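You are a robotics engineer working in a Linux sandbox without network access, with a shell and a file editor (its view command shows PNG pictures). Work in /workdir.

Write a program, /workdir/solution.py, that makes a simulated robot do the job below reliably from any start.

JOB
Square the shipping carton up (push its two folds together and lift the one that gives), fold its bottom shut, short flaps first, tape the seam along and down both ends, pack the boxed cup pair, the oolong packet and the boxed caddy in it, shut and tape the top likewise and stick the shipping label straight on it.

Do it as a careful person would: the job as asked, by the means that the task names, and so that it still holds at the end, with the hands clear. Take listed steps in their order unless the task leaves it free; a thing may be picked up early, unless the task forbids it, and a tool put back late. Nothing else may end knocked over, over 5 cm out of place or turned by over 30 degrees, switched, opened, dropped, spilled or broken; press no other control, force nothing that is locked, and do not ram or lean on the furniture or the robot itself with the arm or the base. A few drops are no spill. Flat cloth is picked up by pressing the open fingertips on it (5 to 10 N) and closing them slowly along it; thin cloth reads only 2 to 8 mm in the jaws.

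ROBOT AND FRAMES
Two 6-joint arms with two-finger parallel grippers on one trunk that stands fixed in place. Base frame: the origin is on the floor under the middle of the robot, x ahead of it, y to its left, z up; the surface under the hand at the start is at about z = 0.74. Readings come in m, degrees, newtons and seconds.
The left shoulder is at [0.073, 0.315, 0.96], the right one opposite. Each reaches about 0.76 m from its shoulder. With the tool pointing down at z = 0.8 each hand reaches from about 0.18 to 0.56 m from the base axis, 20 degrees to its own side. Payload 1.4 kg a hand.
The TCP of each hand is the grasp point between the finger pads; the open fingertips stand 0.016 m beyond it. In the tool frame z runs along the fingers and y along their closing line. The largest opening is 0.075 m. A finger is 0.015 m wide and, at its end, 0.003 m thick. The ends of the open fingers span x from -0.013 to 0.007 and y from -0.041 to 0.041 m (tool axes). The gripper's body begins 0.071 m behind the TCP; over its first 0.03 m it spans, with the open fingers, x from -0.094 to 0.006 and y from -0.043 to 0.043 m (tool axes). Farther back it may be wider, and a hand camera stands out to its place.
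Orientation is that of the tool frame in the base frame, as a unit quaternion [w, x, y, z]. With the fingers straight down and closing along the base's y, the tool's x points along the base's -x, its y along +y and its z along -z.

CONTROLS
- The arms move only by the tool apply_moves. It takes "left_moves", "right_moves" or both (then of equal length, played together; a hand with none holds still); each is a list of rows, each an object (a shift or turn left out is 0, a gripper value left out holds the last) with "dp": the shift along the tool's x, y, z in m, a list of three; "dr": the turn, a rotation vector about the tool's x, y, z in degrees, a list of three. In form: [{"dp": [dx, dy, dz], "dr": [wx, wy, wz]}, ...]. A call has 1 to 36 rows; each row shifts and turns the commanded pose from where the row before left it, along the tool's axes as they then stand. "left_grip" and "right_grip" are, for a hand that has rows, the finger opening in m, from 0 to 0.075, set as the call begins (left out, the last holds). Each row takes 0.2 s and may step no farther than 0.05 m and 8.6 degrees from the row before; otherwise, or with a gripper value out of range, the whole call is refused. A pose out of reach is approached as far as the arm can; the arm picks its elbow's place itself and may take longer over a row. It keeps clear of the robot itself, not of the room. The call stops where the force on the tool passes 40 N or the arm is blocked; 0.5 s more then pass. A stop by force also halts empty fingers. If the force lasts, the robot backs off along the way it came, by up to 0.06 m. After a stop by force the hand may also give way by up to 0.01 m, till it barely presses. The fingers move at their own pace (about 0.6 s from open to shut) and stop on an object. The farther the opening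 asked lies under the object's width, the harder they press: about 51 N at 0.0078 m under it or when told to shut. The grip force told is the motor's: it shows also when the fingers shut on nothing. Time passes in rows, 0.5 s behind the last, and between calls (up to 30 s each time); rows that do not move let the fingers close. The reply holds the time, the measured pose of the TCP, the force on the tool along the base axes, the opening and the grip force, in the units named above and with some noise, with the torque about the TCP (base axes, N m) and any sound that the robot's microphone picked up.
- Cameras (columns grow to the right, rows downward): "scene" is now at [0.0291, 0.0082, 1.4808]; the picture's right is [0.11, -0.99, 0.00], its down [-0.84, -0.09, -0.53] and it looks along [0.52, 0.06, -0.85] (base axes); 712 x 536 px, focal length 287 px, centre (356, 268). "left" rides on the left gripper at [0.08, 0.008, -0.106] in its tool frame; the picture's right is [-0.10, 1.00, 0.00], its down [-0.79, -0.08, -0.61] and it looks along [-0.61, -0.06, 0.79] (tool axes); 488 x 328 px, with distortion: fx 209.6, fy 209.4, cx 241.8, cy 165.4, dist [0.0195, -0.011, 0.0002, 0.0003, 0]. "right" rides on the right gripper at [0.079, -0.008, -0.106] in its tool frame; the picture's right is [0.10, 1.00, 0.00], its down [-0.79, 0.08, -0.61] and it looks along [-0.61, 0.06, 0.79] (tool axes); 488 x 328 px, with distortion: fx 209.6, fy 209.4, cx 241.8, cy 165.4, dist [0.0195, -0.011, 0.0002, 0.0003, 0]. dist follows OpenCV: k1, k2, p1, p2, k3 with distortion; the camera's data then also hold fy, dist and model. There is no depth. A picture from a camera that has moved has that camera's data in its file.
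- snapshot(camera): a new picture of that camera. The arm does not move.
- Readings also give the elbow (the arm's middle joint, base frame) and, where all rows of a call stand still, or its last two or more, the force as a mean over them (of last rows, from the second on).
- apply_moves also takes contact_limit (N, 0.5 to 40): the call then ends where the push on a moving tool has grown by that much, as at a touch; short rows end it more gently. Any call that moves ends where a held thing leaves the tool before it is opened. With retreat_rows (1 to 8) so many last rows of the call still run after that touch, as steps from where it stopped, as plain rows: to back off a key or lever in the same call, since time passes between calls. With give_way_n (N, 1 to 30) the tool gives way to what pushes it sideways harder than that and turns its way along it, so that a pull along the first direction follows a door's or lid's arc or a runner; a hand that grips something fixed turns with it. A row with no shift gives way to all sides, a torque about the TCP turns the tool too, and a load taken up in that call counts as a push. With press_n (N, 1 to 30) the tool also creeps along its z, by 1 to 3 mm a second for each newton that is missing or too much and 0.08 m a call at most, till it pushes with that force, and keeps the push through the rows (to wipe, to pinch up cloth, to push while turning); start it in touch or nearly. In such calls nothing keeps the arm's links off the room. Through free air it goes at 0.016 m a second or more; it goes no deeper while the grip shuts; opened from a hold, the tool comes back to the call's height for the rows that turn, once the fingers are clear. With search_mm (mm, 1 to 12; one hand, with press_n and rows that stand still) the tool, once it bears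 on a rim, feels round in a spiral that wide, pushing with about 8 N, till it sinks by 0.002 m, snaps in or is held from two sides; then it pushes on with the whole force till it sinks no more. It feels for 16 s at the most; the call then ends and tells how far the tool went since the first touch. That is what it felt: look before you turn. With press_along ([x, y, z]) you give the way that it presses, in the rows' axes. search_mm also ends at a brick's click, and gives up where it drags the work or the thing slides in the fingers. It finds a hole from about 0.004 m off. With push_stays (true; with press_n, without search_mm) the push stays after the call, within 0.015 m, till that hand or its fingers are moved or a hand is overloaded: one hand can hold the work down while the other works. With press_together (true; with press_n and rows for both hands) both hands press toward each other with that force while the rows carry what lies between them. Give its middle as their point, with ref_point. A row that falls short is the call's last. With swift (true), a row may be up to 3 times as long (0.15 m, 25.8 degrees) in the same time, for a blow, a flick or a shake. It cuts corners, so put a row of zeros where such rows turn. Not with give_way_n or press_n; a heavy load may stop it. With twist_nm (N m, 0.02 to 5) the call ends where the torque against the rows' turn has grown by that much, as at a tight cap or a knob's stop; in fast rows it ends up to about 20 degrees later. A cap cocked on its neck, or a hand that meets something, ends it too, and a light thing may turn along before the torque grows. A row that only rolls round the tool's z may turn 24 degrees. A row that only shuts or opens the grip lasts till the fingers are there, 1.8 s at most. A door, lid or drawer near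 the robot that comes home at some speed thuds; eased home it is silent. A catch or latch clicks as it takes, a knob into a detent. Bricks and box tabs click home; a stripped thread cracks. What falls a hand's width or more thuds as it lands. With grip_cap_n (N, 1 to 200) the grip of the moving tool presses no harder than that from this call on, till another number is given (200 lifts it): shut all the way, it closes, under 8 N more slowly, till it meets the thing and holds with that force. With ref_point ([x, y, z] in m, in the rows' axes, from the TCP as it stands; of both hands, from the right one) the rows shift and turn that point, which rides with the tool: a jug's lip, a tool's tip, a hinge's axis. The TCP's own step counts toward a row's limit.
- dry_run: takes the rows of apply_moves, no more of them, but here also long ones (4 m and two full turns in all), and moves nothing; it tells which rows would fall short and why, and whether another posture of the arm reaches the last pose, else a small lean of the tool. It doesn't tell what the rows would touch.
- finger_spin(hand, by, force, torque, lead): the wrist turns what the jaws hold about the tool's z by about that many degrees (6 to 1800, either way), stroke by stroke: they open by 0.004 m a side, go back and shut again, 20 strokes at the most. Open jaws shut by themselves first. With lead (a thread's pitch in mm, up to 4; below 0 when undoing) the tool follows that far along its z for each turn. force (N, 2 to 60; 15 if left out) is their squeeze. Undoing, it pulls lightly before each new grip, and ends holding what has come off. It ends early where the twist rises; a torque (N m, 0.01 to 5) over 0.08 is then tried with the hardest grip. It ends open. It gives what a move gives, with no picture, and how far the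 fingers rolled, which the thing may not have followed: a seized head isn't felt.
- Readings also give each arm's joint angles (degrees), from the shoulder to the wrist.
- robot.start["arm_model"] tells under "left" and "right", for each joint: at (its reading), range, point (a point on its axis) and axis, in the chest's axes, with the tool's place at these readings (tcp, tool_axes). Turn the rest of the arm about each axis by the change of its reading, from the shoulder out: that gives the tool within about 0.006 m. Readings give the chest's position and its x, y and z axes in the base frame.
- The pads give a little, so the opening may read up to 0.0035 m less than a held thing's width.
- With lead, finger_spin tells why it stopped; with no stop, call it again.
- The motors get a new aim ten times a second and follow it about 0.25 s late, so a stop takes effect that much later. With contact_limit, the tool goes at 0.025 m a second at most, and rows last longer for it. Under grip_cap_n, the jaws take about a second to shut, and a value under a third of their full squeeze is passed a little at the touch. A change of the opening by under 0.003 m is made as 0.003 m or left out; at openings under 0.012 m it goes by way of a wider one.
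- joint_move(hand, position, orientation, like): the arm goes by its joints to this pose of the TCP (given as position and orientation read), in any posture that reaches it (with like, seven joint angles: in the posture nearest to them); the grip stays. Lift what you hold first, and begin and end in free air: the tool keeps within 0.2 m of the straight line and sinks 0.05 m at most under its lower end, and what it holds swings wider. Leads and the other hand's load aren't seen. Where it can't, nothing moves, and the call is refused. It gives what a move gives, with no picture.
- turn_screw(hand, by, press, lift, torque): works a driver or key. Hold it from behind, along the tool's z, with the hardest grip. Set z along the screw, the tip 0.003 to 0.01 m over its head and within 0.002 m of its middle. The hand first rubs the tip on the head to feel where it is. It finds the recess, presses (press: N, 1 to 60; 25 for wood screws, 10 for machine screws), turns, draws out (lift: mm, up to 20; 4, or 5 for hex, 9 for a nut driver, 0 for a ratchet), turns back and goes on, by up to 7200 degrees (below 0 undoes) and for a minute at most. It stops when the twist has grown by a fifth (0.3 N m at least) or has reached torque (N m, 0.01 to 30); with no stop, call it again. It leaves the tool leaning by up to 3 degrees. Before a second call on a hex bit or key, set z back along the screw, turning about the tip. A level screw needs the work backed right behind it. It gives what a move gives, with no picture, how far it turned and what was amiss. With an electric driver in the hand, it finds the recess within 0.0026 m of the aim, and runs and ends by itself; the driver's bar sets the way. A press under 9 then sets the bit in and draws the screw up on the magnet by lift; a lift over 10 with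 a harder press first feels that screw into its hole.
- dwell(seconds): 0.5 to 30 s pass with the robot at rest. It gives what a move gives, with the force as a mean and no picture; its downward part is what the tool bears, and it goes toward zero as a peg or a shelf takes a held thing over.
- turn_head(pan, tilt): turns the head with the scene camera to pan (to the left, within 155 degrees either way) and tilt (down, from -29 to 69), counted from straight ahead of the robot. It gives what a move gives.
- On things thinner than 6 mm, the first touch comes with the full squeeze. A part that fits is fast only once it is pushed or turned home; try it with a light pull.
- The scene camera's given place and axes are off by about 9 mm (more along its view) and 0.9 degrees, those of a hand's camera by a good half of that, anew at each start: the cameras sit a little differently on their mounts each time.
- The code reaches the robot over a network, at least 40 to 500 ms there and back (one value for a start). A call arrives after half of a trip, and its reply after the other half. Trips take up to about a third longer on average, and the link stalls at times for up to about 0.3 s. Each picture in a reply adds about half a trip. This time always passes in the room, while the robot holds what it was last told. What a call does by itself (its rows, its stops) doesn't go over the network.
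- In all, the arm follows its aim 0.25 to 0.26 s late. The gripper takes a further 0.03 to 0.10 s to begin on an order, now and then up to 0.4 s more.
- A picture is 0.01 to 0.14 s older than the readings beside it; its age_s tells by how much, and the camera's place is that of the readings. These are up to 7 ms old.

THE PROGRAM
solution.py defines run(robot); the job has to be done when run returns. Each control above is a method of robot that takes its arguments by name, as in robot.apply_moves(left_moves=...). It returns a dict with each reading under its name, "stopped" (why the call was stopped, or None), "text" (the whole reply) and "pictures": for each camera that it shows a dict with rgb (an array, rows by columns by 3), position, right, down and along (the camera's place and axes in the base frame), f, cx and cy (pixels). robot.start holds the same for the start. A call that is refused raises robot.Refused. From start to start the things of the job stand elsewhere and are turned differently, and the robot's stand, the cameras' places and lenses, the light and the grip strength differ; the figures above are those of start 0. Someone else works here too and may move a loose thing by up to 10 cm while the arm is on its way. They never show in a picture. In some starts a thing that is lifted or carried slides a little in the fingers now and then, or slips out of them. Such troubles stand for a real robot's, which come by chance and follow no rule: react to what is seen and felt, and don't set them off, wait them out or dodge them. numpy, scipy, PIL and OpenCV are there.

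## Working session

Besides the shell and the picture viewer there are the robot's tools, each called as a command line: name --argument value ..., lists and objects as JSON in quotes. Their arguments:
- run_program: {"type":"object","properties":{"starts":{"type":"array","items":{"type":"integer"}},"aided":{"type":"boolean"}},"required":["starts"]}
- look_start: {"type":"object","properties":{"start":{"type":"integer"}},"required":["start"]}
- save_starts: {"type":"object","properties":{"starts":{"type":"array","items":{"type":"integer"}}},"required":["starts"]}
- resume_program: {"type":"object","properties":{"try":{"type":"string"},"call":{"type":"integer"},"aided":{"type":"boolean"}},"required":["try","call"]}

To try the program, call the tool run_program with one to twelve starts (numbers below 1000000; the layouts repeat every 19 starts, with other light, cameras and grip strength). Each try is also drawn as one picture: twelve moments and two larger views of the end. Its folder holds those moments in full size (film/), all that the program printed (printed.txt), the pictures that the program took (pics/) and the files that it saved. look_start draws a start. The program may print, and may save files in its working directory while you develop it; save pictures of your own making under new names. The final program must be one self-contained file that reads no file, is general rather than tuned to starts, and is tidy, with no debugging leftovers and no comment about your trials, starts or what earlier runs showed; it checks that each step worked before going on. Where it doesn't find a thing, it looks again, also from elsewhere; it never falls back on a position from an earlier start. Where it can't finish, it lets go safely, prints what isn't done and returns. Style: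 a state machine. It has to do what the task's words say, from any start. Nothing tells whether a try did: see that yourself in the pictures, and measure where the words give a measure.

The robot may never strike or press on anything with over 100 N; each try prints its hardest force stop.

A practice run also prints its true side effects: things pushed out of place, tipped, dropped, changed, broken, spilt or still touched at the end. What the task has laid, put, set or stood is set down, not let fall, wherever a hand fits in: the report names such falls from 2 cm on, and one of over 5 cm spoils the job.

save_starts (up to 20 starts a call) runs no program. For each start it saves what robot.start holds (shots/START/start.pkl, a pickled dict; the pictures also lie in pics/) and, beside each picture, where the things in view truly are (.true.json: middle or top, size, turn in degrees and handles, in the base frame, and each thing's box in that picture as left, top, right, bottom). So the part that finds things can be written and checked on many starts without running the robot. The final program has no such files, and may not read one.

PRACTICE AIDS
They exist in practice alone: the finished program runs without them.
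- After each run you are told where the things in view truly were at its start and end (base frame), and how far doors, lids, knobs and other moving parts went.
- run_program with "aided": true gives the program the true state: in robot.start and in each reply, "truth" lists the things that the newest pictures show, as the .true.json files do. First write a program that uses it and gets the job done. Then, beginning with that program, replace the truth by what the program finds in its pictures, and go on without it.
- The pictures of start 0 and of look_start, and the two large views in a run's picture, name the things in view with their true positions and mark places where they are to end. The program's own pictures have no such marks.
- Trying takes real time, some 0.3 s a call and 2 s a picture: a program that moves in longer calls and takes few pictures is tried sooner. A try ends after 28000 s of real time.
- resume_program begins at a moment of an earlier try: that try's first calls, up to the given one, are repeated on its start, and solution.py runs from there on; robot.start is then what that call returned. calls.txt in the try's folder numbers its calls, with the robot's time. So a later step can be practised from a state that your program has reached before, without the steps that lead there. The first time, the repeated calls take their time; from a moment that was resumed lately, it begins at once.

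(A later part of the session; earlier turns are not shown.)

View /workdir/tmp/a.png

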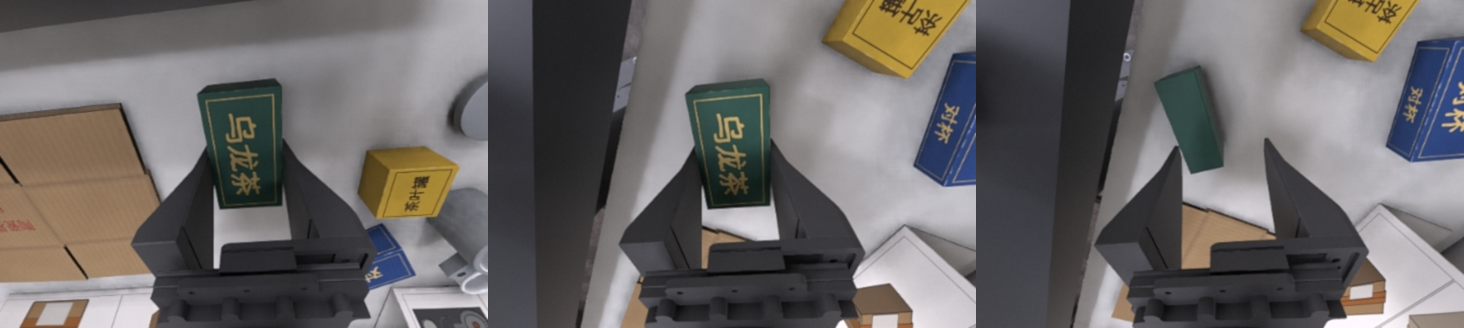

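```bash
cd /workdir && ls && wc -l src/* && cat src/p1* src/p2*
```

```text
__pycache__
an.sh
build.sh
cal1.py
cal2.py
cal3.py
cal4.py
cap.py
ck.py
ctx.sh
dev.sh
e.py
e1.py
e10.py
e11.py
e12.py
e13.py
e14.py
e15.py
e16.py
e17.py
e18.py
e19.py
e2.py
e20.py
e21.py
e22.py
e23.py
e24.py
e25.py
e26.py
e27.py
e28.py
e29.py
e3.py
e30.py
e31.py
e32.py
e33.py
e34.py
e35.py
e36.py
e37.py
e38.py
e4.py
e5.py
e6.py
e7.py
e8.py
e9.py
ed.py
fit.py
fit2.py
grid.py
hc.py
kin.py
last.sh
lay.py
lg.sh
lib0.py
lib1.py
lib2.py
load.py
m.sh
maps.txt
mk.sh
mock.py
mock2.py
mock3.py
mont.py
pics
po.sh
rect.py
replay.py
rt.sh
runs
sf2.py
sf3.py
sf4.py
sf5.py
sf6.py
sf7.py
sfm.py
shots
show.sh
solution.py
src
start0
t.py
tmp
why.py
   247 src/p1_geometry.py
   288 src/p2_arms.py
   273 src/p3_calib.py
   381 src/p4_things.py
   112 src/p5_bench.py
   152 src/p6_poses.py
   209 src/p7_plan.py
   403 src/p8_worker.py
   601 src/p9_job.py
   134 src/x_dev.py
  2800 total
"""Set up, pack, tape and label a shipping carton with two arms.

The program first calibrates arms and cameras against each other and maps the table.  A state
machine (class Job) then works through the steps; each state looks, acts, checks its result and
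names the next state.  Lengths are in m, angles in degrees, forces in N.  A pose is a pair
(position, rotation matrix) in the base frame.
"""
import collections
import contextlib
import copy
import itertools
import math
import re

import cv2
import numpy as np
from scipy import ndimage
from scipy.linalg import block_diag
from scipy.sparse.csgraph import connected_components
from scipy.spatial.transform import Rotation

# ---------------------------------------------------------------- geometry

HANDS = ('left', 'right')
SIDE = {'left': 1, 'right': -1}
OTHER = {'left': 'right', 'right': 'left'}
TABLE = .74
EYE = np.eye(3)


class Setback(Exception):
    """A step did not work; the state machine looks again and decides how to go on."""
    weight = 1


class Mishap(Setback):
    """A thing was moved or has slipped, which says little about the step."""
    weight = .3


class Cramped(Mishap):
    """There is no room to move a good."""


def vec(*x):
    return np.array(x, float)


def unit(v):
    return np.asarray(v, float) / np.linalg.norm(v)


def sin(a):
    return math.sin(math.radians(a))


def cos(a):
    return math.cos(math.radians(a))


def acos(x):
    return math.degrees(math.acos(min(1, max(-1, x))))


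def wrap(a, period=360):
    return (a + period / 2) % period - period / 2


def Rx(a):
    return vec([1, 0, 0], [0, cos(a), -sin(a)], [0, sin(a), cos(a)])


def Ry(a):
    return vec([cos(a), 0, sin(a)], [0, 1, 0], [-sin(a), 0, cos(a)])


def Rz(a):
    return vec([cos(a), -sin(a), 0], [sin(a), cos(a), 0], [0, 0, 1])


def rotvec(R):
    return Rotation.from_matrix(R).as_rotvec(degrees=True)


def rotmat(v):
    return cv2.Rodrigues(np.radians(v))[0]


def heading(v):
    return math.degrees(math.atan2(v[1], v[0]))


def frame(x, y, yaw, z=0.):
    return vec(x, y, z), Rz(yaw)


def on(F, pose):
    """A pose given in the frame F, in the base frame."""
    return F[0] + F[1] @ pose[0], F[1] @ pose[1]


def inverse(F):
    return -F[1].T @ F[0], F[1].T


def shifted(pose, d):
    return pose[0] + d, pose[1]


def raised(pose, dz):
    return shifted(pose, vec(0, 0, dz))


def blend(a, b, n):
    """n even steps from pose a to pose b."""
    turn = rotvec(a[1].T @ b[1])
    return [(a[0] + (b[0] - a[0]) * k / n, a[1] @ rotmat(turn * k / n)) for k in range(1, n + 1)]


def apart(a, b, step, turn):
    """How far two poses lie apart, in units of a step or a turn."""
    return max(np.linalg.norm(b[0] - a[0]) / step, acos((np.trace(a[1].T @ b[1]) - 1) / 2) / turn)


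def steps(a, b, step, turn):
    return max(1, math.ceil(apart(a, b, step, turn)))


# ---------------------------------------------------------------- arm model

DOWN = np.diag([-1., 1, -1])
TIP = vec(-.003, 0, .016)
WRIST_TO_TCP = vec(.044, 0, .1663)
UPPER_ARM, FOREARM, WRIST_LINK = .264, vec(-.06, 0, .245), .074
LIMITS = vec([-148, 173], [-88, 118], [2, 175], [-88, 88], [2, 178], [-118, 118])
STIFFNESS = vec(80, 80, 80, 10, 10, 10)        # N m per radian


def pointing(azimuth, tilt):
    """Fingers tilted from straight down toward an azimuth, with the camera on the lower side."""
    return Rz(azimuth) @ Ry(-tilt) @ DOWN


def tips(p, R, point=TIP):
    """The TCP's pose that puts a point of the tool (the fingertips) at p."""
    return np.asarray(p, float) - R @ point, R


# Balls (x, y, z, radius) that cover the links.
FINGER = vec(*[(x, y, z, r) for xs, y, z, r in (((.002, -.008), .001, .012, .004),
                                                ((0, -.016, -.032), .004, -.008, .006),
                                                ((-.002, -.027, -.052), .008, -.032, .01),
                                                ((-.004, -.04, -.075), .014, -.058, .014)) for x in xs])
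PALM = vec(*[(x, y, -.082, .019) for x in (-.074, -.04, -.006) for y in (-.028, .028)], (-.044, 0, -.118, .034))
CAMERA_POST = vec((.02, .01, -.118, .012), (.05, .011, -.117, .011), (.088, .012, -.118, .02))
UPPER = vec(*[(0, 0, z, r) for z, r in ((.09, .046), (.15, .048), (.21, .066), (.264, .064))])
FORE = vec(*[(-.06, 0, z, r) for z, r in ((.03, .042), (.1, .034), (.17, .032), (.245, .04))])
WRIST = vec((0, 0, .03, .034), (0, 0, .074, .036), (-.056, 0, .07, .034))


class Chain:
    """The links and joints of one arm."""

    def __init__(self, hand):
        self.side, self.base, self.limits = SIDE[hand], frame(.06, .3 * SIDE[hand], 0, .96), LIMITS

    def links(self, q):
        """Frames of the upper arm, forearm, wrist link and tool."""
        s = self.side
        R1 = self.base[1] @ Rz(-s * q[0])
        p1, R2 = self.base[0] + .02 * R1[:, 0], R1 @ Ry(q[1])
        p2, R3 = p1 + UPPER_ARM * R2[:, 2], R2 @ Ry(q[2])
        p3, R4 = p2 + R3 @ FOREARM, R3 @ Ry(q[3])
        R = R4 @ Rx(-s * q[4]) @ Ry(q[5]) @ Rx(90 * s)
        return (p1, R2), (p2, R3), (p3, R4), (p3 + WRIST_LINK * R4[:, 2] + R @ WRIST_TO_TCP, R)

    def fk(self, q):
        return self.links(q)[3]

    def ik(self, pose):
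        """Joint angles for a pose, and the margin to the nearest limit (degrees, or mm of reach)."""
        s, (p, R) = self.side, on(inverse(self.base), pose)
        w = p - R @ WRIST_TO_TCP
        azimuth = heading(w)
        M = Rz(-azimuth) @ R @ Rx(-90 * s)
        pitch = (heading((-s * M[2, 1], -s * M[0, 1])) + 60) % 360 - 60
        r, z = math.hypot(w[0], w[1]) - .02 - WRIST_LINK * sin(pitch), w[2] - WRIST_LINK * cos(pitch)
        a, b, d = UPPER_ARM, math.hypot(*FOREARM), math.hypot(r, z)
        bend = acos((d * d - a * a - b * b) / (2 * a * b))
        q2 = heading((z, r)) - heading((a + b * cos(bend), b * sin(bend)))
        q3 = bend + heading((FOREARM[2], -FOREARM[0]))
        q = vec(-s * azimuth, q2, q3, pitch - q2 - q3, acos(M[1, 1]), heading((s * M[1, 2], -s * M[1, 0])))
        return q, min((q - self.limits[:, 0]).min(), (self.limits[:, 1] - q).min(), (a + b - d) * 1000)

    def torques(self, q, force, point):
        """Joint torques of a force at a point of the tool."""
        upper, fore, wrist, tool = self.links(q)
        s, centre = self.side, wrist[0] + WRIST_LINK * wrist[1][:, 2]
        axes = vec(-s * self.base[1][:, 2], upper[1][:, 1], fore[1][:, 1], wrist[1][:, 1], -s * wrist[1][:, 0],
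                   -s * tool[1][:, 2])
        places = vec(self.base[0], upper[0], fore[0], wrist[0], centre, centre)
        return (np.cross(tool[0] + tool[1] @ point - places, force) * axes).sum(1)

    def ball_groups(self, q, width):
        """Balls that cover the arm and its hand, in convex groups."""
        upper, fore, wrist, tool = self.links(q)
        finger = FINGER + (0, width / 2, 0, 0)
        return [placed(F, b) for F, b in ((upper, UPPER), (fore, FORE), (wrist, WRIST), (tool, PALM), (tool, finger),
                                          (tool, finger * (1, -1, 1, 1)), (tool, CAMERA_POST * (1, self.side, 1, 1)))]


def placed(F, spheres):
    out = spheres.copy()
    out[:, :3] = F[0] + spheres[:, :3] @ F[1].T
    return out


def box(F, low, high):
    """An obstacle: the box between two corners given in the frame F."""
    low, high = vec(*low), vec(*high)
    return F[0] + F[1] @ (low + high) / 2, F[1], (high - low) / 2


def corners(obstacle):
    centre, axes, half = obstacle
    return centre + vec(*itertools.product((-1, 1), repeat=3)) * half @ axes.T


class Room:
    """Obstacles: boxes, and perhaps a function that gives the distance of points from further ones."""

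    def __init__(self, boxes, field=None):
        self.boxes, self.field = boxes, field
        self.centres, self.axes, self.halves = (np.array(x) for x in zip(*boxes))

    def __add__(self, boxes):
        return Room(self.boxes + boxes, self.field)

    def gap(self, spheres):
        """The least distance of balls from the obstacles."""
        d = np.abs((spheres[None, :, :3] - self.centres[:, None]) @ self.axes) - self.halves[:, None]
        d = (np.sqrt((np.maximum(d, 0) ** 2).sum(2)) + np.minimum(d.max(2), 0)).min(0)
        return ((np.minimum(d, self.field(spheres[:, :3])) if self.field else d) - spheres[:, 3]).min()


def ball_gap(a, b):
    return (np.linalg.norm(a[:, None, :3] - b[None, :, :3], axis=2) - a[:, None, 3] - b[None, :, 3]).min()

# ---------------------------------------------------------------- arm control

BASE = frame(0, 0, 0)
PLATE = box(BASE, (-.2, -.56, .8), (.178, .56, .862))
BODY = Room([PLATE, box(BASE, (-.06, -.028, .8), (.002, .028, 1.6))])
SAG = vec(0, 1.3, .2, 3, 7, 0)                 # degrees that a link droops for each metre of lever
TABLE_TOP = box(BASE, (-1, -1, 0), (1, 1, TABLE))
REST = vec(-35, -20, 120, 70, 90, 0)
BLOCKED = 'the arm was blocked;'


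class Arm(Chain):
    """What is known about one arm: where it is meant to be, and how it errs."""

    def __init__(self, name):
        super().__init__(name)
        self.name, self.nominal = name, Chain(name)
        self.offset = np.zeros(6)              # true minus read joint angles
        self.backlash = vec(.18, .03, .03, .02, .07, .03)
        self.friction = vec(.35, 1.3, .95, .9, .85, .85)   # degrees that a joint trails its command
        self.lead = np.zeros(6)                # the way that each joint last turned, -1 to 1
        self.trim = np.zeros(6)
        self.push = np.zeros(3)
        self.point = TIP                       # where on the tool the push acts
        self.load = None                       # balls that cover what the hand holds
        self.weight = 0.                       # the part of its weight that the arm bears
        self.adrift = False                    # whether a stop has left the command known only roughly
        self.read = self.width = self.opening = self.aim = self.command = None

    def error(self, q):
        return self.offset - self.backlash * self.lead + SAG * self.torques(q, (0, 0, -1), (-.04, 0, -.13))

    @property
    def q(self):
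        return self.read + self.error(self.read)

    @property
    def pose(self):
        return self.fk(self.q)

    def balls(self, q=None):
        q = self.q if q is None else q
        held = [] if self.load is None else [placed(self.fk(q), self.load)]
        return np.vstack(self.ball_groups(q, max(self.width, self.opening)) + held)

    def leeway(self, q, push=(0, 0, 0)):
        """How far the arm is from the robot's body, at the joint angles that are commanded for a push."""
        return BODY.gap(np.vstack(self.ball_groups(q + np.degrees(self.torques(q, push, self.point) / STIFFNESS), 0)[1:]))

    def nearest(self, pose_of, units, need=6, span=8):
        """The pose nearest to pose_of(0, 0) that the arm reaches well, clear of the robot's body."""
        best = None
        for i, j in sorted(itertools.product(range(-span, span + 1), repeat=2), key=lambda k: math.hypot(*k)):
            pose = pose_of(i * units[0], j * units[1])
            q, margin = self.ik(pose)
            if margin > 0 and pose[0][0] < .35:
                margin = min(margin, 600 * self.leeway(q))
            if margin >= need:
                return pose
            if best is None or margin > best[0]:
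                best = margin, pose
        return best[1]

    def rebase(self):
        """Go on from where the arm has come to rest."""
        self.aim, self.command, self.push, self.trim = self.pose, self.nominal.fk(self.read), np.zeros(3), np.zeros(6)

    def command_for(self, q, before, push):
        """The pose to command so that the arm truly stands at q and pushes as asked."""
        self.lead += (np.sign(q - before) - self.lead) * np.minimum(1, abs(q - before) / .12)
        while np.linalg.norm(push) > 4 and self.leeway(q, push) < -.007:
            push = .85 * push
        torques = self.torques(q, push, self.point)
        if self.load is not None:
            torques += self.torques(q, (0, 0, self.weight), self.load[:, :3].mean(0))
        q = q - self.error(q) + self.lead * self.friction + self.trim + np.degrees(torques / STIFFNESS)
        return self.nominal.fk(np.clip(q, LIMITS[:, 0] + .5, LIMITS[:, 1] - .5))


class Arms:
    """Moves both arms to true poses, with feed-forward for friction, backlash and pushes."""

    def __init__(self, robot):
        self.robot = robot
        self.arm = {h: Arm(h) for h in HANDS}
        self.heard, self.stopped = [], None
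        self.note(robot.start)
        for arm in self.arm.values():
            arm.opening = arm.width
            arm.rebase()

    def __getitem__(self, hand):
        return self.arm[hand]

    def note(self, reply):
        for h, arm in self.arm.items():
            arm.read, arm.width = np.delete(reply[h + '_joint angles'], 2), reply[h + '_width']
        for sounds in re.findall(r'heard: (.*)', reply['text']):
            self.heard += re.findall(r'\w+', sounds)
        return reply

    def wait(self, seconds):
        self.note(self.robot.dwell(seconds=seconds))

    def play(self, paths, grip=None, push=None, hold=1, again=True, **options):
        """Run equally long lists of poses; pushes are ramped over them.  False if cut short."""
        count, push = len(next(iter(paths.values()))), push or {}
        rows = {h: [self[h].command] for h in paths}
        before = {h: self[h].ik(self[h].aim)[0] for h in paths}
        for k in [*range(count)] + [count - 1] * hold:
            goal = {}
            for h, path in paths.items():
                arm, (q, margin) = self[h], self[h].ik(path[k])
                if margin < -4:
                    raise Setback(f'a pose is out of the {h} arm\'s reach')
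                force = arm.push + (push.get(h, arm.push) - arm.push) * (k + 1) / count
                goal[h], before[h] = arm.command_for(q, before[h], force), q
            n = max(steps(rows[h][-1], goal[h], .049, 8.5) for h in paths)
            for h in paths:
                rows[h] += blend(rows[h][-1], goal[h], n)
        for h, path in paths.items():
            self[h].aim, self[h].push = path[-1], vec(*push.get(h, self[h].push))
            self[h].opening = (grip or {}).get(h, self[h].opening)
        if not options:
            rows = {h: rows.get(h, [self[h].command] * max(map(len, rows.values()))) for h in HANDS}
        for h, width in (grip or {}).items():
            options[h + '_grip'] = float(width)
        aims, eased = {h: self[h].aim for h in HANDS}, {h: .85 * self[h].push for h in HANDS}
        if self.send({h: r[1:] for h, r in rows.items()}, options):
            return True
        pushing = any(force.any() for force in eased.values())
        return again and pushing and BLOCKED in self.stopped and self.go(aims, rows=3, push=eased, again=False)

    def send(self, rows, options):
        self.stopped = None
        while left := len(next(iter(rows.values()))):
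            size, call = math.ceil(left / math.ceil(left / 36)), dict(options)
            for h, path in rows.items():
                call[h + '_moves'] = [{'dp': (a[1].T @ (b[0] - a[0])).tolist(), 'dr': rotvec(a[1].T @ b[1]).tolist()}
                                      for a, b in zip([self[h].command] + path, path[:size])]
                self[h].command = path[size - 1]
            reply = self.note(self.robot.apply_moves(**call))
            short = re.findall(r'(\w+) hand out of reach', reply['text'])
            self.stopped = reply['stopped'] or ('out of reach' if short else None)
            if self.stopped:
                halted = rows if reply['stopped'] else short
                for h in halted:
                    self[h].adrift = True
                emptied = re.search(r'in row (\d+) \((\w+) hand\): the held thing', reply['text'])
                if emptied and self[emptied[2]].load is None:
                    rows = self.rest_of(rows, min(size, int(emptied[1])) - 1)
                    continue
                for h in halted:
                    if reply['stopped'] or not self[h].push.any():
                        self[h].rebase()
                if emptied:
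                    self[emptied[2]].load = None
                    raise Mishap(f'what the {emptied[2]} hand held has slipped out')
                return False
            rows = {h: path[size:] for h, path in rows.items()}
        return True

    def rest_of(self, rows, k):
        """The rows from the kth on, begun from where the arms have stopped."""
        for h in rows:
            self[h].command = self[h].nominal.fk(self[h].read)
        n = max(steps(self[h].command, path[k], .02, 5) for h, path in rows.items())
        return {h: blend(self[h].command, path[k], n) + path[k + 1:] for h, path in rows.items()}

    def anchor(self, hand):
        """Make the command known again, by a move by joints to where the arm stands."""
        arm = self[hand]
        place, R = arm.nominal.fk(arm.read)
        with contextlib.suppress(self.robot.Refused):
            reply = self.note(self.robot.joint_move(hand=hand, position=place.tolist(), like=np.insert(arm.read, 2, 0).tolist(),
                                                    orientation=np.roll(Rotation.from_matrix(R).as_quat(), 1).tolist()))
            arm.rebase()
            arm.command, arm.adrift = (place, R), bool(reply['stopped'])

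    def go(self, *waypoints, step=.012, turn=6, rows=1, **how):
        """Straight moves through waypoints, each a dict of poses by hand."""
        paths = {h: [self[h].aim] for h in waypoints[0]}
        for way in waypoints:
            n = max(rows, *(steps(paths[h][-1], way[h], step, turn) for h in paths))
            for h, path in paths.items():
                path += blend(path[-1], way[h], n)
        return self.play({h: path[1:] for h, path in paths.items()}, **how)

    def move(self, hand, *poses, grip=None, push=None, **how):
        """The same for one hand; without poses it stays where it is."""
        return self.go(*[{hand: pose} for pose in poses or [self[hand].aim]], grip=None if grip is None else {hand: grip},
                       push=None if push is None else {hand: push}, **how)

    def stay(self, rows=3, grip=None, push=None, **how):
        """Change the grip or the push on the spot."""
        return self.go({h: self[h].aim for h in {**(grip or {}), **(push or {})}}, rows=rows, grip=grip, push=push, **how)

    def settle(self, *hands):
        """Take out what the joints still lack of their aim."""
        for h in hands:
            arm = self[h]
            error = arm.ik(arm.aim)[0] - arm.q
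            error *= abs(error) > (.15, .35, .2, .3, .3, .3)
            arm.trim = np.clip(arm.trim + np.where(error * arm.lead > 0, 1, .5) * error, -1.5, 1.5)
            arm.lead = np.where(error != 0, np.sign(error), arm.lead)
        self.go({h: self[h].aim for h in hands})

    def route(self, hand, goal, room, other, clearance):
        """Joint angles along a free way to the goal (two trees grown toward each other), or None."""
        arm, rng, room = self[hand], np.random.default_rng(0), room + [TABLE_TOP]

        def space(spheres):
            own = 1 if arm.load is None else ball_gap(spheres[-len(arm.load):], spheres[:8])
            return min(room.gap(spheres), BODY.gap(spheres[5:]), ball_gap(spheres, other) - .01, own)

        start = arm.ik(arm.aim)[0]
        ends = [(arm.balls(q), space(arm.balls(q))) for q in (start, goal)]
        if ends[1][1] < -.02:
            return None

        def free(q):
            spheres = arm.balls(q)
            return space(spheres) >= min(clearance, *(g - .003 + .15 * abs(spheres - s).max() for s, g in ends))

        def line(a, b):
            return np.linspace(a, b, 2 + int(abs((b - a) * (2, 2, 1.5, 1, 1, .7)).max() / 3))[1:]

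        def grow(tree, target):
            way = min(tree, key=lambda w: np.linalg.norm(w[-1] - target))
            points = line(way[-1], target)
            reached = list(itertools.takewhile(free, points))
            if reached:
                tree.append(way + [reached[-1]])
            return len(reached) == len(points)

        trees, low = [[[start]], [[goal]]], np.maximum(arm.limits[:, 0] + 1, (-45, -45, 0, -90, 0, -180))
        targets = [goal] + [arm.ik(shifted(arm.fk(q), d))[0] for d in vec((0, 0, .04), (0, 0, .09), (0, 0, .16), (0, .06 * SIDE[hand], .05))
                            for q in (goal, start)]
        for k in range(500):
            target = targets[k] if k < len(targets) else rng.normal((start + goal + REST) / 3, (25, 20, 20, 35, 30, 40))
            grow(trees[k % 2], np.clip(target, low, arm.limits[:, 1] - 1))
            if grow(trees[1 - k % 2], trees[k % 2][-1][-1]):
                stops = trees[0][-1] + trees[1][-1][-2::-1]
                way = [start] + [q for a, b in zip(stops, stops[1:]) for q in line(a, b)]
                for _ in range(40 * (k > 0)):
                    i, j = sorted(rng.integers(len(way), size=2))
                    short = list(line(way[i], way[j]))
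                    if len(short) < j - i - 1 and all(map(free, short[::-3] + short)):
                        way[i + 1:j + 1] = short
                return way
        return None

    def travel(self, goals, room, grip=None, again=True):
        """Bring hands to poses through free air, together where that is safe."""
        for h in goals:
            self[h].opening = (grip or {}).get(h, self[h].opening)
            if self[h].adrift:
                self.anchor(h)
        q = {h: self[h].ik(pose)[0] for h, pose in goals.items()}
        for clearance, order in itertools.product((.018, .011, .005), itertools.permutations(goals)):
            ways, at = {}, {h: self[h].q for h in HANDS}
            for h in order:
                ways[h] = self.route(h, q[h], room, self[OTHER[h]].balls(at[OTHER[h]]), clearance)
                at[h] = q[h]
            if None not in ways.values():
                break
        else:
            raise Setback('there is no free way for the arm')
        legs = [{h: way} for h, way in ways.items()]
        if len(legs) == 2:
            n = max(map(len, ways.values()))
            both = {h: way + way[-1:] * (n - len(way)) for h, way in ways.items()}
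            gaps = [ball_gap(self['left'].balls(a), self['right'].balls(b)) for a, b in zip(both['left'], both['right'])]
            if min(gaps) >= min(.03, gaps[0], gaps[-1]):
                legs = [both]
        for leg in legs:
            for h in leg:
                self[h].trim = np.zeros(6)
            pace = 1 if any(self[h].weight > 2 for h in leg) else 2
            paths = {h: [self[h].fk(x) for x in way[pace:-1:pace] + way[-1:]] for h, way in leg.items()}
            if not self.play(paths, {h: w for h, w in (grip or {}).items() if h in leg}, {h: np.zeros(3) for h in leg}):
                if again and BLOCKED in self.stopped:
                    return self.travel(goals, room, grip, False)
                raise Setback('the arm was stopped on its way: ' + self.stopped)

    def park(self, room, hands=HANDS):
        self.travel({h: self[h].fk(REST) for h in hands}, room)
```

```bash
cd /workdir && cat src/p8*
```

```text
# ---------------------------------------------------------------- looking and handling

FOOTPRINT = vec(*itertools.product((-.075, .075), (-.1, .1), (0,), (0,)))
GUN_DOTS, UPWARD = Gun(frame(0, 0, 0)).dots(), vec(0, 0, 1)
CREEP = .008                                   # fingertips go so far before flat card follows them


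class Worker:
    """Keeps track of the things of the job, and moves them about."""

    def __init__(self, robot):
        self.arms = Arms(robot)
        self.eyes = Eyes(robot, self.arms)
        self.bench = self.plan = self.gun_rest = None
        self.held = {}                         # by hand: a thing, and the tool's pose in its frame
        self.taken = {}                        # by hand: that pose before anything slid
        self.lost = set()                      # things that have to be searched for
        self.troubles = 0                      # the setbacks of the present step, which make it less choosy

    @property
    def carton(self):
        return self.bench.things['carton']

    @property
    def turns(self):
        """The quarter turns by which the carton has been rolled."""
        return round(heading(self.carton.pose[1][2, ::2]) / 90) % 4

    @property
    def site(self):
        return frame(*self.carton.pose[0][:2], self.carton.yaw)

    def deck(self, site=None, turns=None):
        return raised(site or self.site, MIDDLE[turns or self.turns] + HINGE)

    def expect(self, pose, shape=None):
        self.bench.things['carton'] = self.carton.at(pose, shape)

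    def carton_room(self, site):
        """The carton as an obstacle, were it slid to a site."""
        return Room(self.carton.at(on(site, on(inverse(self.site), self.carton.pose))).boxes())

    def travel(self, goals, grip=None):
        self.arms.travel(goals, self.bench.room(), grip)

    def park(self, *hands):
        self.arms.park(self.bench.room(), hands or HANDS)

    # ---- looking

    def views(self, *hands):
        return [self.eyes.look(name) for name in ('scene', *hands)]

    def watch(self, target, elevation=30, azimuth=120):
        """Views of a place from the head and from both sides."""
        poses = {}
        for h in HANDS:
            poses[h] = self.plan.viewpoint(h, target, self.carton.yaw + azimuth * SIDE[h], elevation, **poses)
        self.travel(poses)
        return self.views(*HANDS)

    def others(self, name):
        return self.bench.others(name) + [self.in_hand(h) for h in self.held if self.held[h][0].name != name]

    def see(self, name, views, doubt=1):
        """Measure a thing where it is expected.  False if the views show that it is not there."""
        thing = self.bench.things[name]
        found = fit(thing, views, doubt * thing.on_table(10, 5), self.others(name), .018 * doubt)
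        if found.seen >= 20 and found.match >= .45:
            self.bench.things[name] = found
        return found.seen < 20 or found.match >= .45

    def find(self, name):
        """Search for a thing, from the head and then from either hand."""
        thing = self.bench.things[name]
        for camera in ('scene', *HANDS):
            if camera in HANDS:
                self.travel({camera: self.plan.viewpoint(camera, thing.pose[0], 150 * SIDE[camera], 55, .35)})
            view = self.eyes.look(camera)
            found = None if name == 'carton' else self.bench.search(name, view)
            if found := found or find_near(thing.variants(), view, self.others(name)):
                self.bench.things[name] = found
                self.lost.discard(name)
            if camera in HANDS:
                self.park(camera)
            if found:
                return
        raise Setback(f'the {name} is nowhere to be seen')

    def look_round(self):
        """With the arms drawn back, see where all loose things are."""
        self.park()
        views = self.views()
        for name in ('carton', 'tape gun', *GOODS):
            if self.bench.things[name] and (name in self.lost or not self.see(name, views)):
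                self.find(name)

    def approach(self, name, poses_of, grip):
        """Bring hands near a thing, and make sure that it is still there."""
        self.travel(poses_of(), grip)
        before = self.bench.things[name].pose[0]
        if not self.see(name, self.views(*grip)) or np.linalg.norm(self.bench.things[name].pose[0] - before) > .018:
            self.lost.add(name)
            raise Mishap(f'the {name} is not where it was')
        self.arms.go(poses_of())
        self.arms.settle(*grip)

    # ---- things in one hand

    def in_hand(self, hand):
        thing, grip = self.held[hand]
        return thing.at(on(self.arms[hand].pose, inverse(grip)))

    def hold(self, hand, thing, grip):
        self.held[hand], self.arms[hand].load = (thing, grip), placed(inverse(grip), thing.dots())

    def let_go(self, hand, pose):
        thing, _ = self.held.pop(hand)
        self.bench.things[thing.name] = thing.at(pose)
        self.arms[hand].load, self.arms[hand].weight, self.arms[hand].point = None, 0., TIP

    def lose(self, hand):
        """The thing is no longer in the hand; it will be looked for below."""
        now, height = self.in_hand(hand), self.held[hand][0].pose[0][2]
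        self.lost.add(now.name)
        self.let_go(hand, frame(*now.pose[0][:2], now.yaw, height))

    def check_hold(self, hand, *cameras):
        """Make sure that a hand still holds its thing, and measure how."""
        (thing, grip), arm = self.held[hand], self.arms[hand]
        if arm.width < (.04 if thing.name in GOODS else .008):
            self.lose(hand)
            self.arms.move(hand, grip=arm.width + .02, rows=2)
            raise Mishap(f'the {thing.name} is not in the hand')
        views = self.views(hand, *cameras)
        carried = Thing(thing.name, thing.tint, arm.pose, thing.at(inverse(grip)).solids())
        found = fit_held(carried, views, () if thing.name in GOODS else self.others(thing.name))
        if found.seen >= 20 and found.match >= .45:
            self.hold(hand, thing, on(grip, on(inverse(found.pose), arm.pose)))

    def take(self, hand, name, grip):
        arms, things, soft = self.arms, self.bench.things, name in GOODS
        self.approach(name, lambda: {hand: raised(on(things[name].pose, grip), .055)}, {hand: .075 if soft else .05})
        thing, pose = things[name], on(things[name].pose, grip)
        if not arms.move(hand, pose, step=.01):
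            raise Setback(f'the hand was stopped over the {name}')
        arms.settle(hand)
        arms.move(hand, grip=0, rows=5, grip_cap_n=15 if soft else 200)
        self.taken[hand] = on(inverse(thing.pose), arms[hand].pose)
        self.hold(hand, thing, self.taken[hand])
        things[name], arms[hand].weight = None, 1 if soft else 4.5
        arms.move(hand, raised(pose, .03))
        self.check_hold(hand)

    def setting(self, hand, place):
        """The tool's pose that sets its thing down, and how far the thing hangs lower, which the table will undo."""
        pose = on(place, (self.held[hand][1][0], self.taken[hand][1]))
        return pose, max(0, placed(place, self.held[hand][0].dots())[:, 2].min() - placed(pose, self.arms[hand].load)[:, 2].min())

    def put(self, hand, place):
        """Set the held thing down at a place."""
        arms, thing = self.arms, self.held[hand][0]
        pose, droop = self.setting(hand, place)
        self.travel({hand: raised(pose, droop + .03)})
        self.check_hold(hand)
        pose, droop = self.setting(hand, place)
        arms.move(hand, raised(pose, droop + .02))
        arms.settle(hand)
        arms.move(hand, pose, step=.005)
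        self.let_go(hand, place)
        arms.move(hand, grip=min(.075, arms[hand].width + (.014 if thing.name in GOODS else .03)), rows=3)
        arms.move(hand, raised(pose, .06))
        if not self.see(thing.name, self.views(hand)):
            self.lost.add(thing.name)

    def carry(self, hand, name, grip, place):
        """Move a thing to a place, after sliding the carton off if it stands in the arm's way."""
        arm, start = self.arms[hand], self.bench.things[name].pose
        space = np.vstack([balls for F in (start, place) for lift in (0, .06)
                           for balls in arm.ball_groups(arm.ik(raised(on(F, grip), lift))[0], .075 if name in GOODS else .05)])
        if self.carton_room(self.site).gap(space) < .002:
            site, ease = self.plan.site(self.sliding(lambda F: [self.carton_room(F).gap(space) / .02]), self.site,
                                        [self.carton.yaw], self.bench.room('carton'))
            if ease < 0:
                raise (Cramped if name in GOODS else Setback)(f'the carton stands too near to the {name}')
            self.slide(site)
        self.take(hand, name, grip)
        self.put(hand, place)

    def move_gun(self, place):
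        grip, ease = self.plan.plain_grip('right', 'tape gun', place)
        if ease < -1:
            raise Setback('there is no room to take the tape gun')
        self.carry('right', 'tape gun', grip, place)

    def stage_gun(self, needs, yaws, urgent):
        """Lay the gun where it can be taken for taping and leaves room for some needs, unless that had better wait."""
        things, best = self.bench.things, (-9, None)
        gun = things['tape gun']
        for rest, ease in self.plan.gun_rests():
            things['tape gun'] = gun.at(rest)
            ease = min(ease + .3, self.plan.site(self.sliding(needs), self.site, yaws)[1]) + .15 * (rest is gun.pose)
            things['tape gun'] = gun
            if ease > best[0] + .05:
                best = ease, rest
            if ease >= .6:
                break
        if not urgent and best[0] < .6 and self.plan.site(self.sliding(needs), self.site, yaws)[1] > best[0] + .2:
            return
        if best[1] is None:
            raise Setback('there is no room to take the tape gun')
        if best[1] is not gun.pose:
            self.move_gun(best[1])
        self.gun_rest = best[1]

    def gun_moved(self):
        gun = self.bench.things['tape gun']
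        return self.gun_rest is None or abs(placed(gun.pose, GUN_DOTS) - placed(self.gun_rest, GUN_DOTS)).max() > .03

    def drag(self, name, keep_free):
        """With the shut fingertips on its top, draw a good to where it is easier to grip.  False if there is no way to."""
        arms, good = self.arms, self.bench.things[name]
        R, shift = self.plan.dragging(name, keep_free)
        if shift is None:
            return False
        self.approach(name, lambda: {'left': on_top(self.bench.things[name], R, .025)}, {'left': 0})
        start, way = on_top(self.bench.things[name], R, -.002), unit(shift)
        arms.move('left', start, step=.007)
        arms.move('left', rows=3, push=-5 * UPWARD)
        arms.move('left', rows=2, push=4 * way - 5 * UPWARD)
        arms.move('left', shifted(start, shift + .006 * way), step=.006)
        arms.move('left', raised(arms['left'].aim, .04), push=np.zeros(3))
        self.bench.things[name] = good.at(shifted(good.pose, shift))
        self.look_round()
        return True

    def move_aside(self, name, keep_free):
        for drags in range(4):
            grip, ease = self.plan.plain_grip('left', name)
            if ease >= .35 or drags == 3 or not self.drag(name, keep_free):
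                break
        if ease < 0:
            raise Cramped(f'there is no room to take the {name}')
        place, now = self.plan.parking(name, grip, keep_free), self.bench.things[name].pose
        if np.linalg.norm(place[0] - now[0]) > .012 or abs(wrap(heading((now[1].T @ place[1])[:, 0]), 180)) > 15:
            self.carry('left', name, grip, place)

    def clear(self, needs):
        """Move the goods out of the space that a plan takes."""
        _, space = self.plan.judge(needs, self.plan.work_room())
        for name in sorted(self.plan.in_the_way(space), key=lambda name: -min(.6, self.plan.plain_grip('left', name)[1])):
            try:
                self.move_aside(name, space)
            except Cramped:
                self.plan.movable.remove(name)
                raise

    # ---- the carton in both hands

    def holds(self, site, out=0., lift=0.):
        """Where the fingertips take the carton to slide it."""
        if self.carton.flat:
            return {h: pressing(self.arms[h], raised(site, TABLE + .004), lift) for h in HANDS}
        if self.carton.limp and self.turns % 2 == 0:
            return {h: clamping(self.arms[h], raised(site, TABLE + .055), out, lift, 35) for h in HANDS}
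        standing_open = self.carton.shape[1 if self.turns == 1 else 5] < 45
        return {h: clamping(self.arms[h], self.deck(site), out, lift, 35 if standing_open else 22) for h in HANDS}

    def close_in(self, poses_of):
        """Bring both hands' fingertips to the end walls; on an open tube they are staggered so that their push squares it."""
        stagger = .007 * self.carton.limp * self.carton.pose[1][:, 0]
        for out in (.008, 0):
            self.arms.go({h: shifted(pose, -SIDE[h] * stagger / 2) for h, pose in poses_of(out).items()}, step=.006)
            if out and self.carton.limp:
                self.arms.settle(*HANDS)

    def sliding(self, needs):
        """Some needs, with those of sliding the carton to where they are met."""
        here, dots = self.site, placed(on(inverse(self.site), self.carton.pose), self.carton.dots())

        def with_slide(site):
            yield self.plan.footing(placed(site, FOOTPRINT))
            yield from needs(site)
            for F in blend(here, site, 2)[::-1]:
                yield placed(F, dots)
                yield self.holds(F)
            yield self.holds(site, .02, .02)
            for turn in (-3, 3):
                yield from needs(on(site, frame(0, 0, turn)))
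        return with_slide

    def slide(self, site):
        arms, flat = self.arms, self.carton.flat

        def pushes(F, force):
            return {h: -force * UPWARD if flat else F[1] @ (0, -SIDE[h] * force, 0) for h in HANDS}

        self.approach('carton', lambda: self.holds(self.site, .02, .02), dict.fromkeys(HANDS, 0))
        here, stance = self.site, on(inverse(self.site), self.carton.pose)
        self.close_in(lambda out: self.holds(here, out))
        arms.stay(push=pushes(here, 5))
        way = blend(here, site, steps(here, site, .06, 15))
        for F in way:
            arms.go(self.holds(F), push=pushes(F, 5), hold=int(F is way[-1]))
        ends, lag = self.holds(site), {}
        for h, start in self.holds(here).items():
            lag[h], moved = np.clip((ends[h][0] - arms[h].pose[0]) * (1, 1, 0), -.015, .015), ends[h][0] - start[0]
            ends[h] = shifted(ends[h], flat * CREEP * moved / max(np.linalg.norm(moved), .02))
        arms.go({h: shifted(ends[h], lag[h]) for h in HANDS}, rows=3)
        arms.go(ends, rows=2, push=pushes(site, 0))
        arms.go({h: raised(ends[h], .02) for h in HANDS} if flat else self.holds(site, .02, .02), self.holds(site, .03, .05))
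        self.expect(on(site, stance))

    def prepare(self, needs, yaws, with_gun=False):
        """Bring the carton to a place where some needs are met, with one of some headings, and clear that place."""
        least = -.2 * (1 + self.troubles)
        for enough in (.8, .4, .2, .1, -9):
            self.look_round()
            if enough == .8 and (with_gun or self.gun_moved()):
                self.stage_gun(needs, yaws, with_gun)
            ease = self.plan.judge(needs(self.site), self.plan.work_room())[0]
            if min(abs(self.carton.yaw - yaw) for yaw in yaws) > 9 or self.plan.footing(placed(self.site, FOOTPRINT)) < -1:
                ease = -9
            if ease >= enough:
                break
            site, best = self.plan.site(self.sliding(needs), self.site, yaws)
            if best < max(ease + .2, least):
                break
            self.clear(itertools.chain(self.sliding(needs)(site), [self.holds(self.site, .02, .02)]))
            self.slide(site)
        if ease < least:
            self.plan.movable = set(GOODS)
            raise Setback('there is no room for this work')
        self.clear(needs(self.site))

    def spindle(self, site, height, spin, out=0.):
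        return {h: spinning(h, raised(site, height), spin, out) for h in HANDS}

    def span(self):
        """The distance between the two hands' fingertips."""
        return np.linalg.norm(np.subtract(*[arm.pose[0] + arm.pose[1] @ TIP for arm in self.arms.arm.values()]))

    def gripping(self, site, turns=None, way=1):
        """The needs of taking the carton up to roll it."""
        return [self.spindle(site, MIDDLE[turns or self.turns], SPIN[way < 0], out) for out in (0, .025)]

    def rolling(self, way):
        """For stages of a quarter turn: the hands' spin, a height that keeps the carton just off the table, and its corners."""
        corners = np.vstack(self.carton.parts())
        for share in np.linspace(0, 1, 7):
            points = np.vstack([corners @ Ry(90 * (self.turns + way * np.clip(share + d, 0, 1)) - 90).T for d in (-.12, 0, .12)])
            yield np.interp(share, (0, 1), SPIN[::way]), TABLE + .014 - points[:, 2].min(), np.pad(points, ((0, 0), (0, 1)))

    def roll(self, then, yaws, way=1):
        """Give the carton a quarter turn about its length, and set it down where it suits the needs that come next."""
        self.prepare(lambda site: self.gripping(site, way=way), (0, 10, -10, 20, -20))
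        arms, here, stages = self.arms, self.site, list(self.rolling(way))
        (first, last), low, high = SPIN[::way], MIDDLE[self.turns], MIDDLE[self.turns + way]
        force = 5 if self.carton.limp else 7

        def needs(F):
            yield self.plan.footing(placed(F, FOOTPRINT))
            yield from (self.spindle(F, height, spin) for spin, height, _ in stages[::3])
            yield from (self.spindle(F, high, last, out) for out in (0, .025))
            yield np.vstack([placed(raised(F, height), points) for _, height, points in stages[::2]])
            yield placed(raised(blend(here, F, 2)[0], stages[0][1]), stages[0][2])

        def pushes(F, force):
            return {h: F[1] @ (0, -SIDE[h] * force, 0) for h in HANDS}

        site, ease = self.plan.site(lambda F: itertools.chain(needs(F), then(F)), here, yaws)
        if ease < .5:
            site, _ = self.plan.site(needs, here, (0, 10, -10))
        self.clear(needs(site))
        self.approach('carton', lambda: self.spindle(self.site, low, first, .022), dict.fromkeys(HANDS, 0))
        self.close_in(lambda out: self.spindle(self.site, low, first, out))
        arms.stay(push=pushes(self.site, force))
        width, poses = self.span(), [self.spindle(site, height, spin) for spin, height, _ in stages]
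        for leg in ([self.spindle(self.site, stages[0][1], first), poses[0]], poses[1:3], poses[3:5], poses[5:]):
            arms.go(*leg, push=pushes(site, force))
            if self.span() < width - .014:
                break
        else:
            arms.go(self.spindle(site, high, last), step=.006)
        arms.stay(push=pushes(site, 0))
        arms.go({h: shifted(arms[h].aim, site[1] @ v) for h, v in mirrored(0, .03, 0).items()})
        goal = self.turns + way
        self.expect(carton_pose(site, goal))
        if not self.see('carton', self.watch(self.carton.pose[0]), 1.5):
            self.find_fallen(site)
        if self.turns != goal:
            raise Mishap('the carton has not rolled as it should')

    def find_fallen(self, site):
        """Look for the carton on each side that it may have come to lie on.  An open tube shears toward flat as it falls."""
        self.park()
        limp, view = self.carton.limp, self.eyes.look()
        shape = np.r_[78 if limp else 90, self.carton.shape[1:]]
        guesses = [self.carton.at(carton_pose(site, turns), shape) for turns in range(3 if limp else 4)]
        self.bench.things['carton'] = find_near(guesses, view, self.others('carton')) or self.carton
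        if limp and self.turns != 1 and self.carton.shape[0] > 90:
            self.expect(carton_pose(self.site, 2 - self.turns), np.r_[180 - self.carton.shape[0], np.zeros(8)])
```

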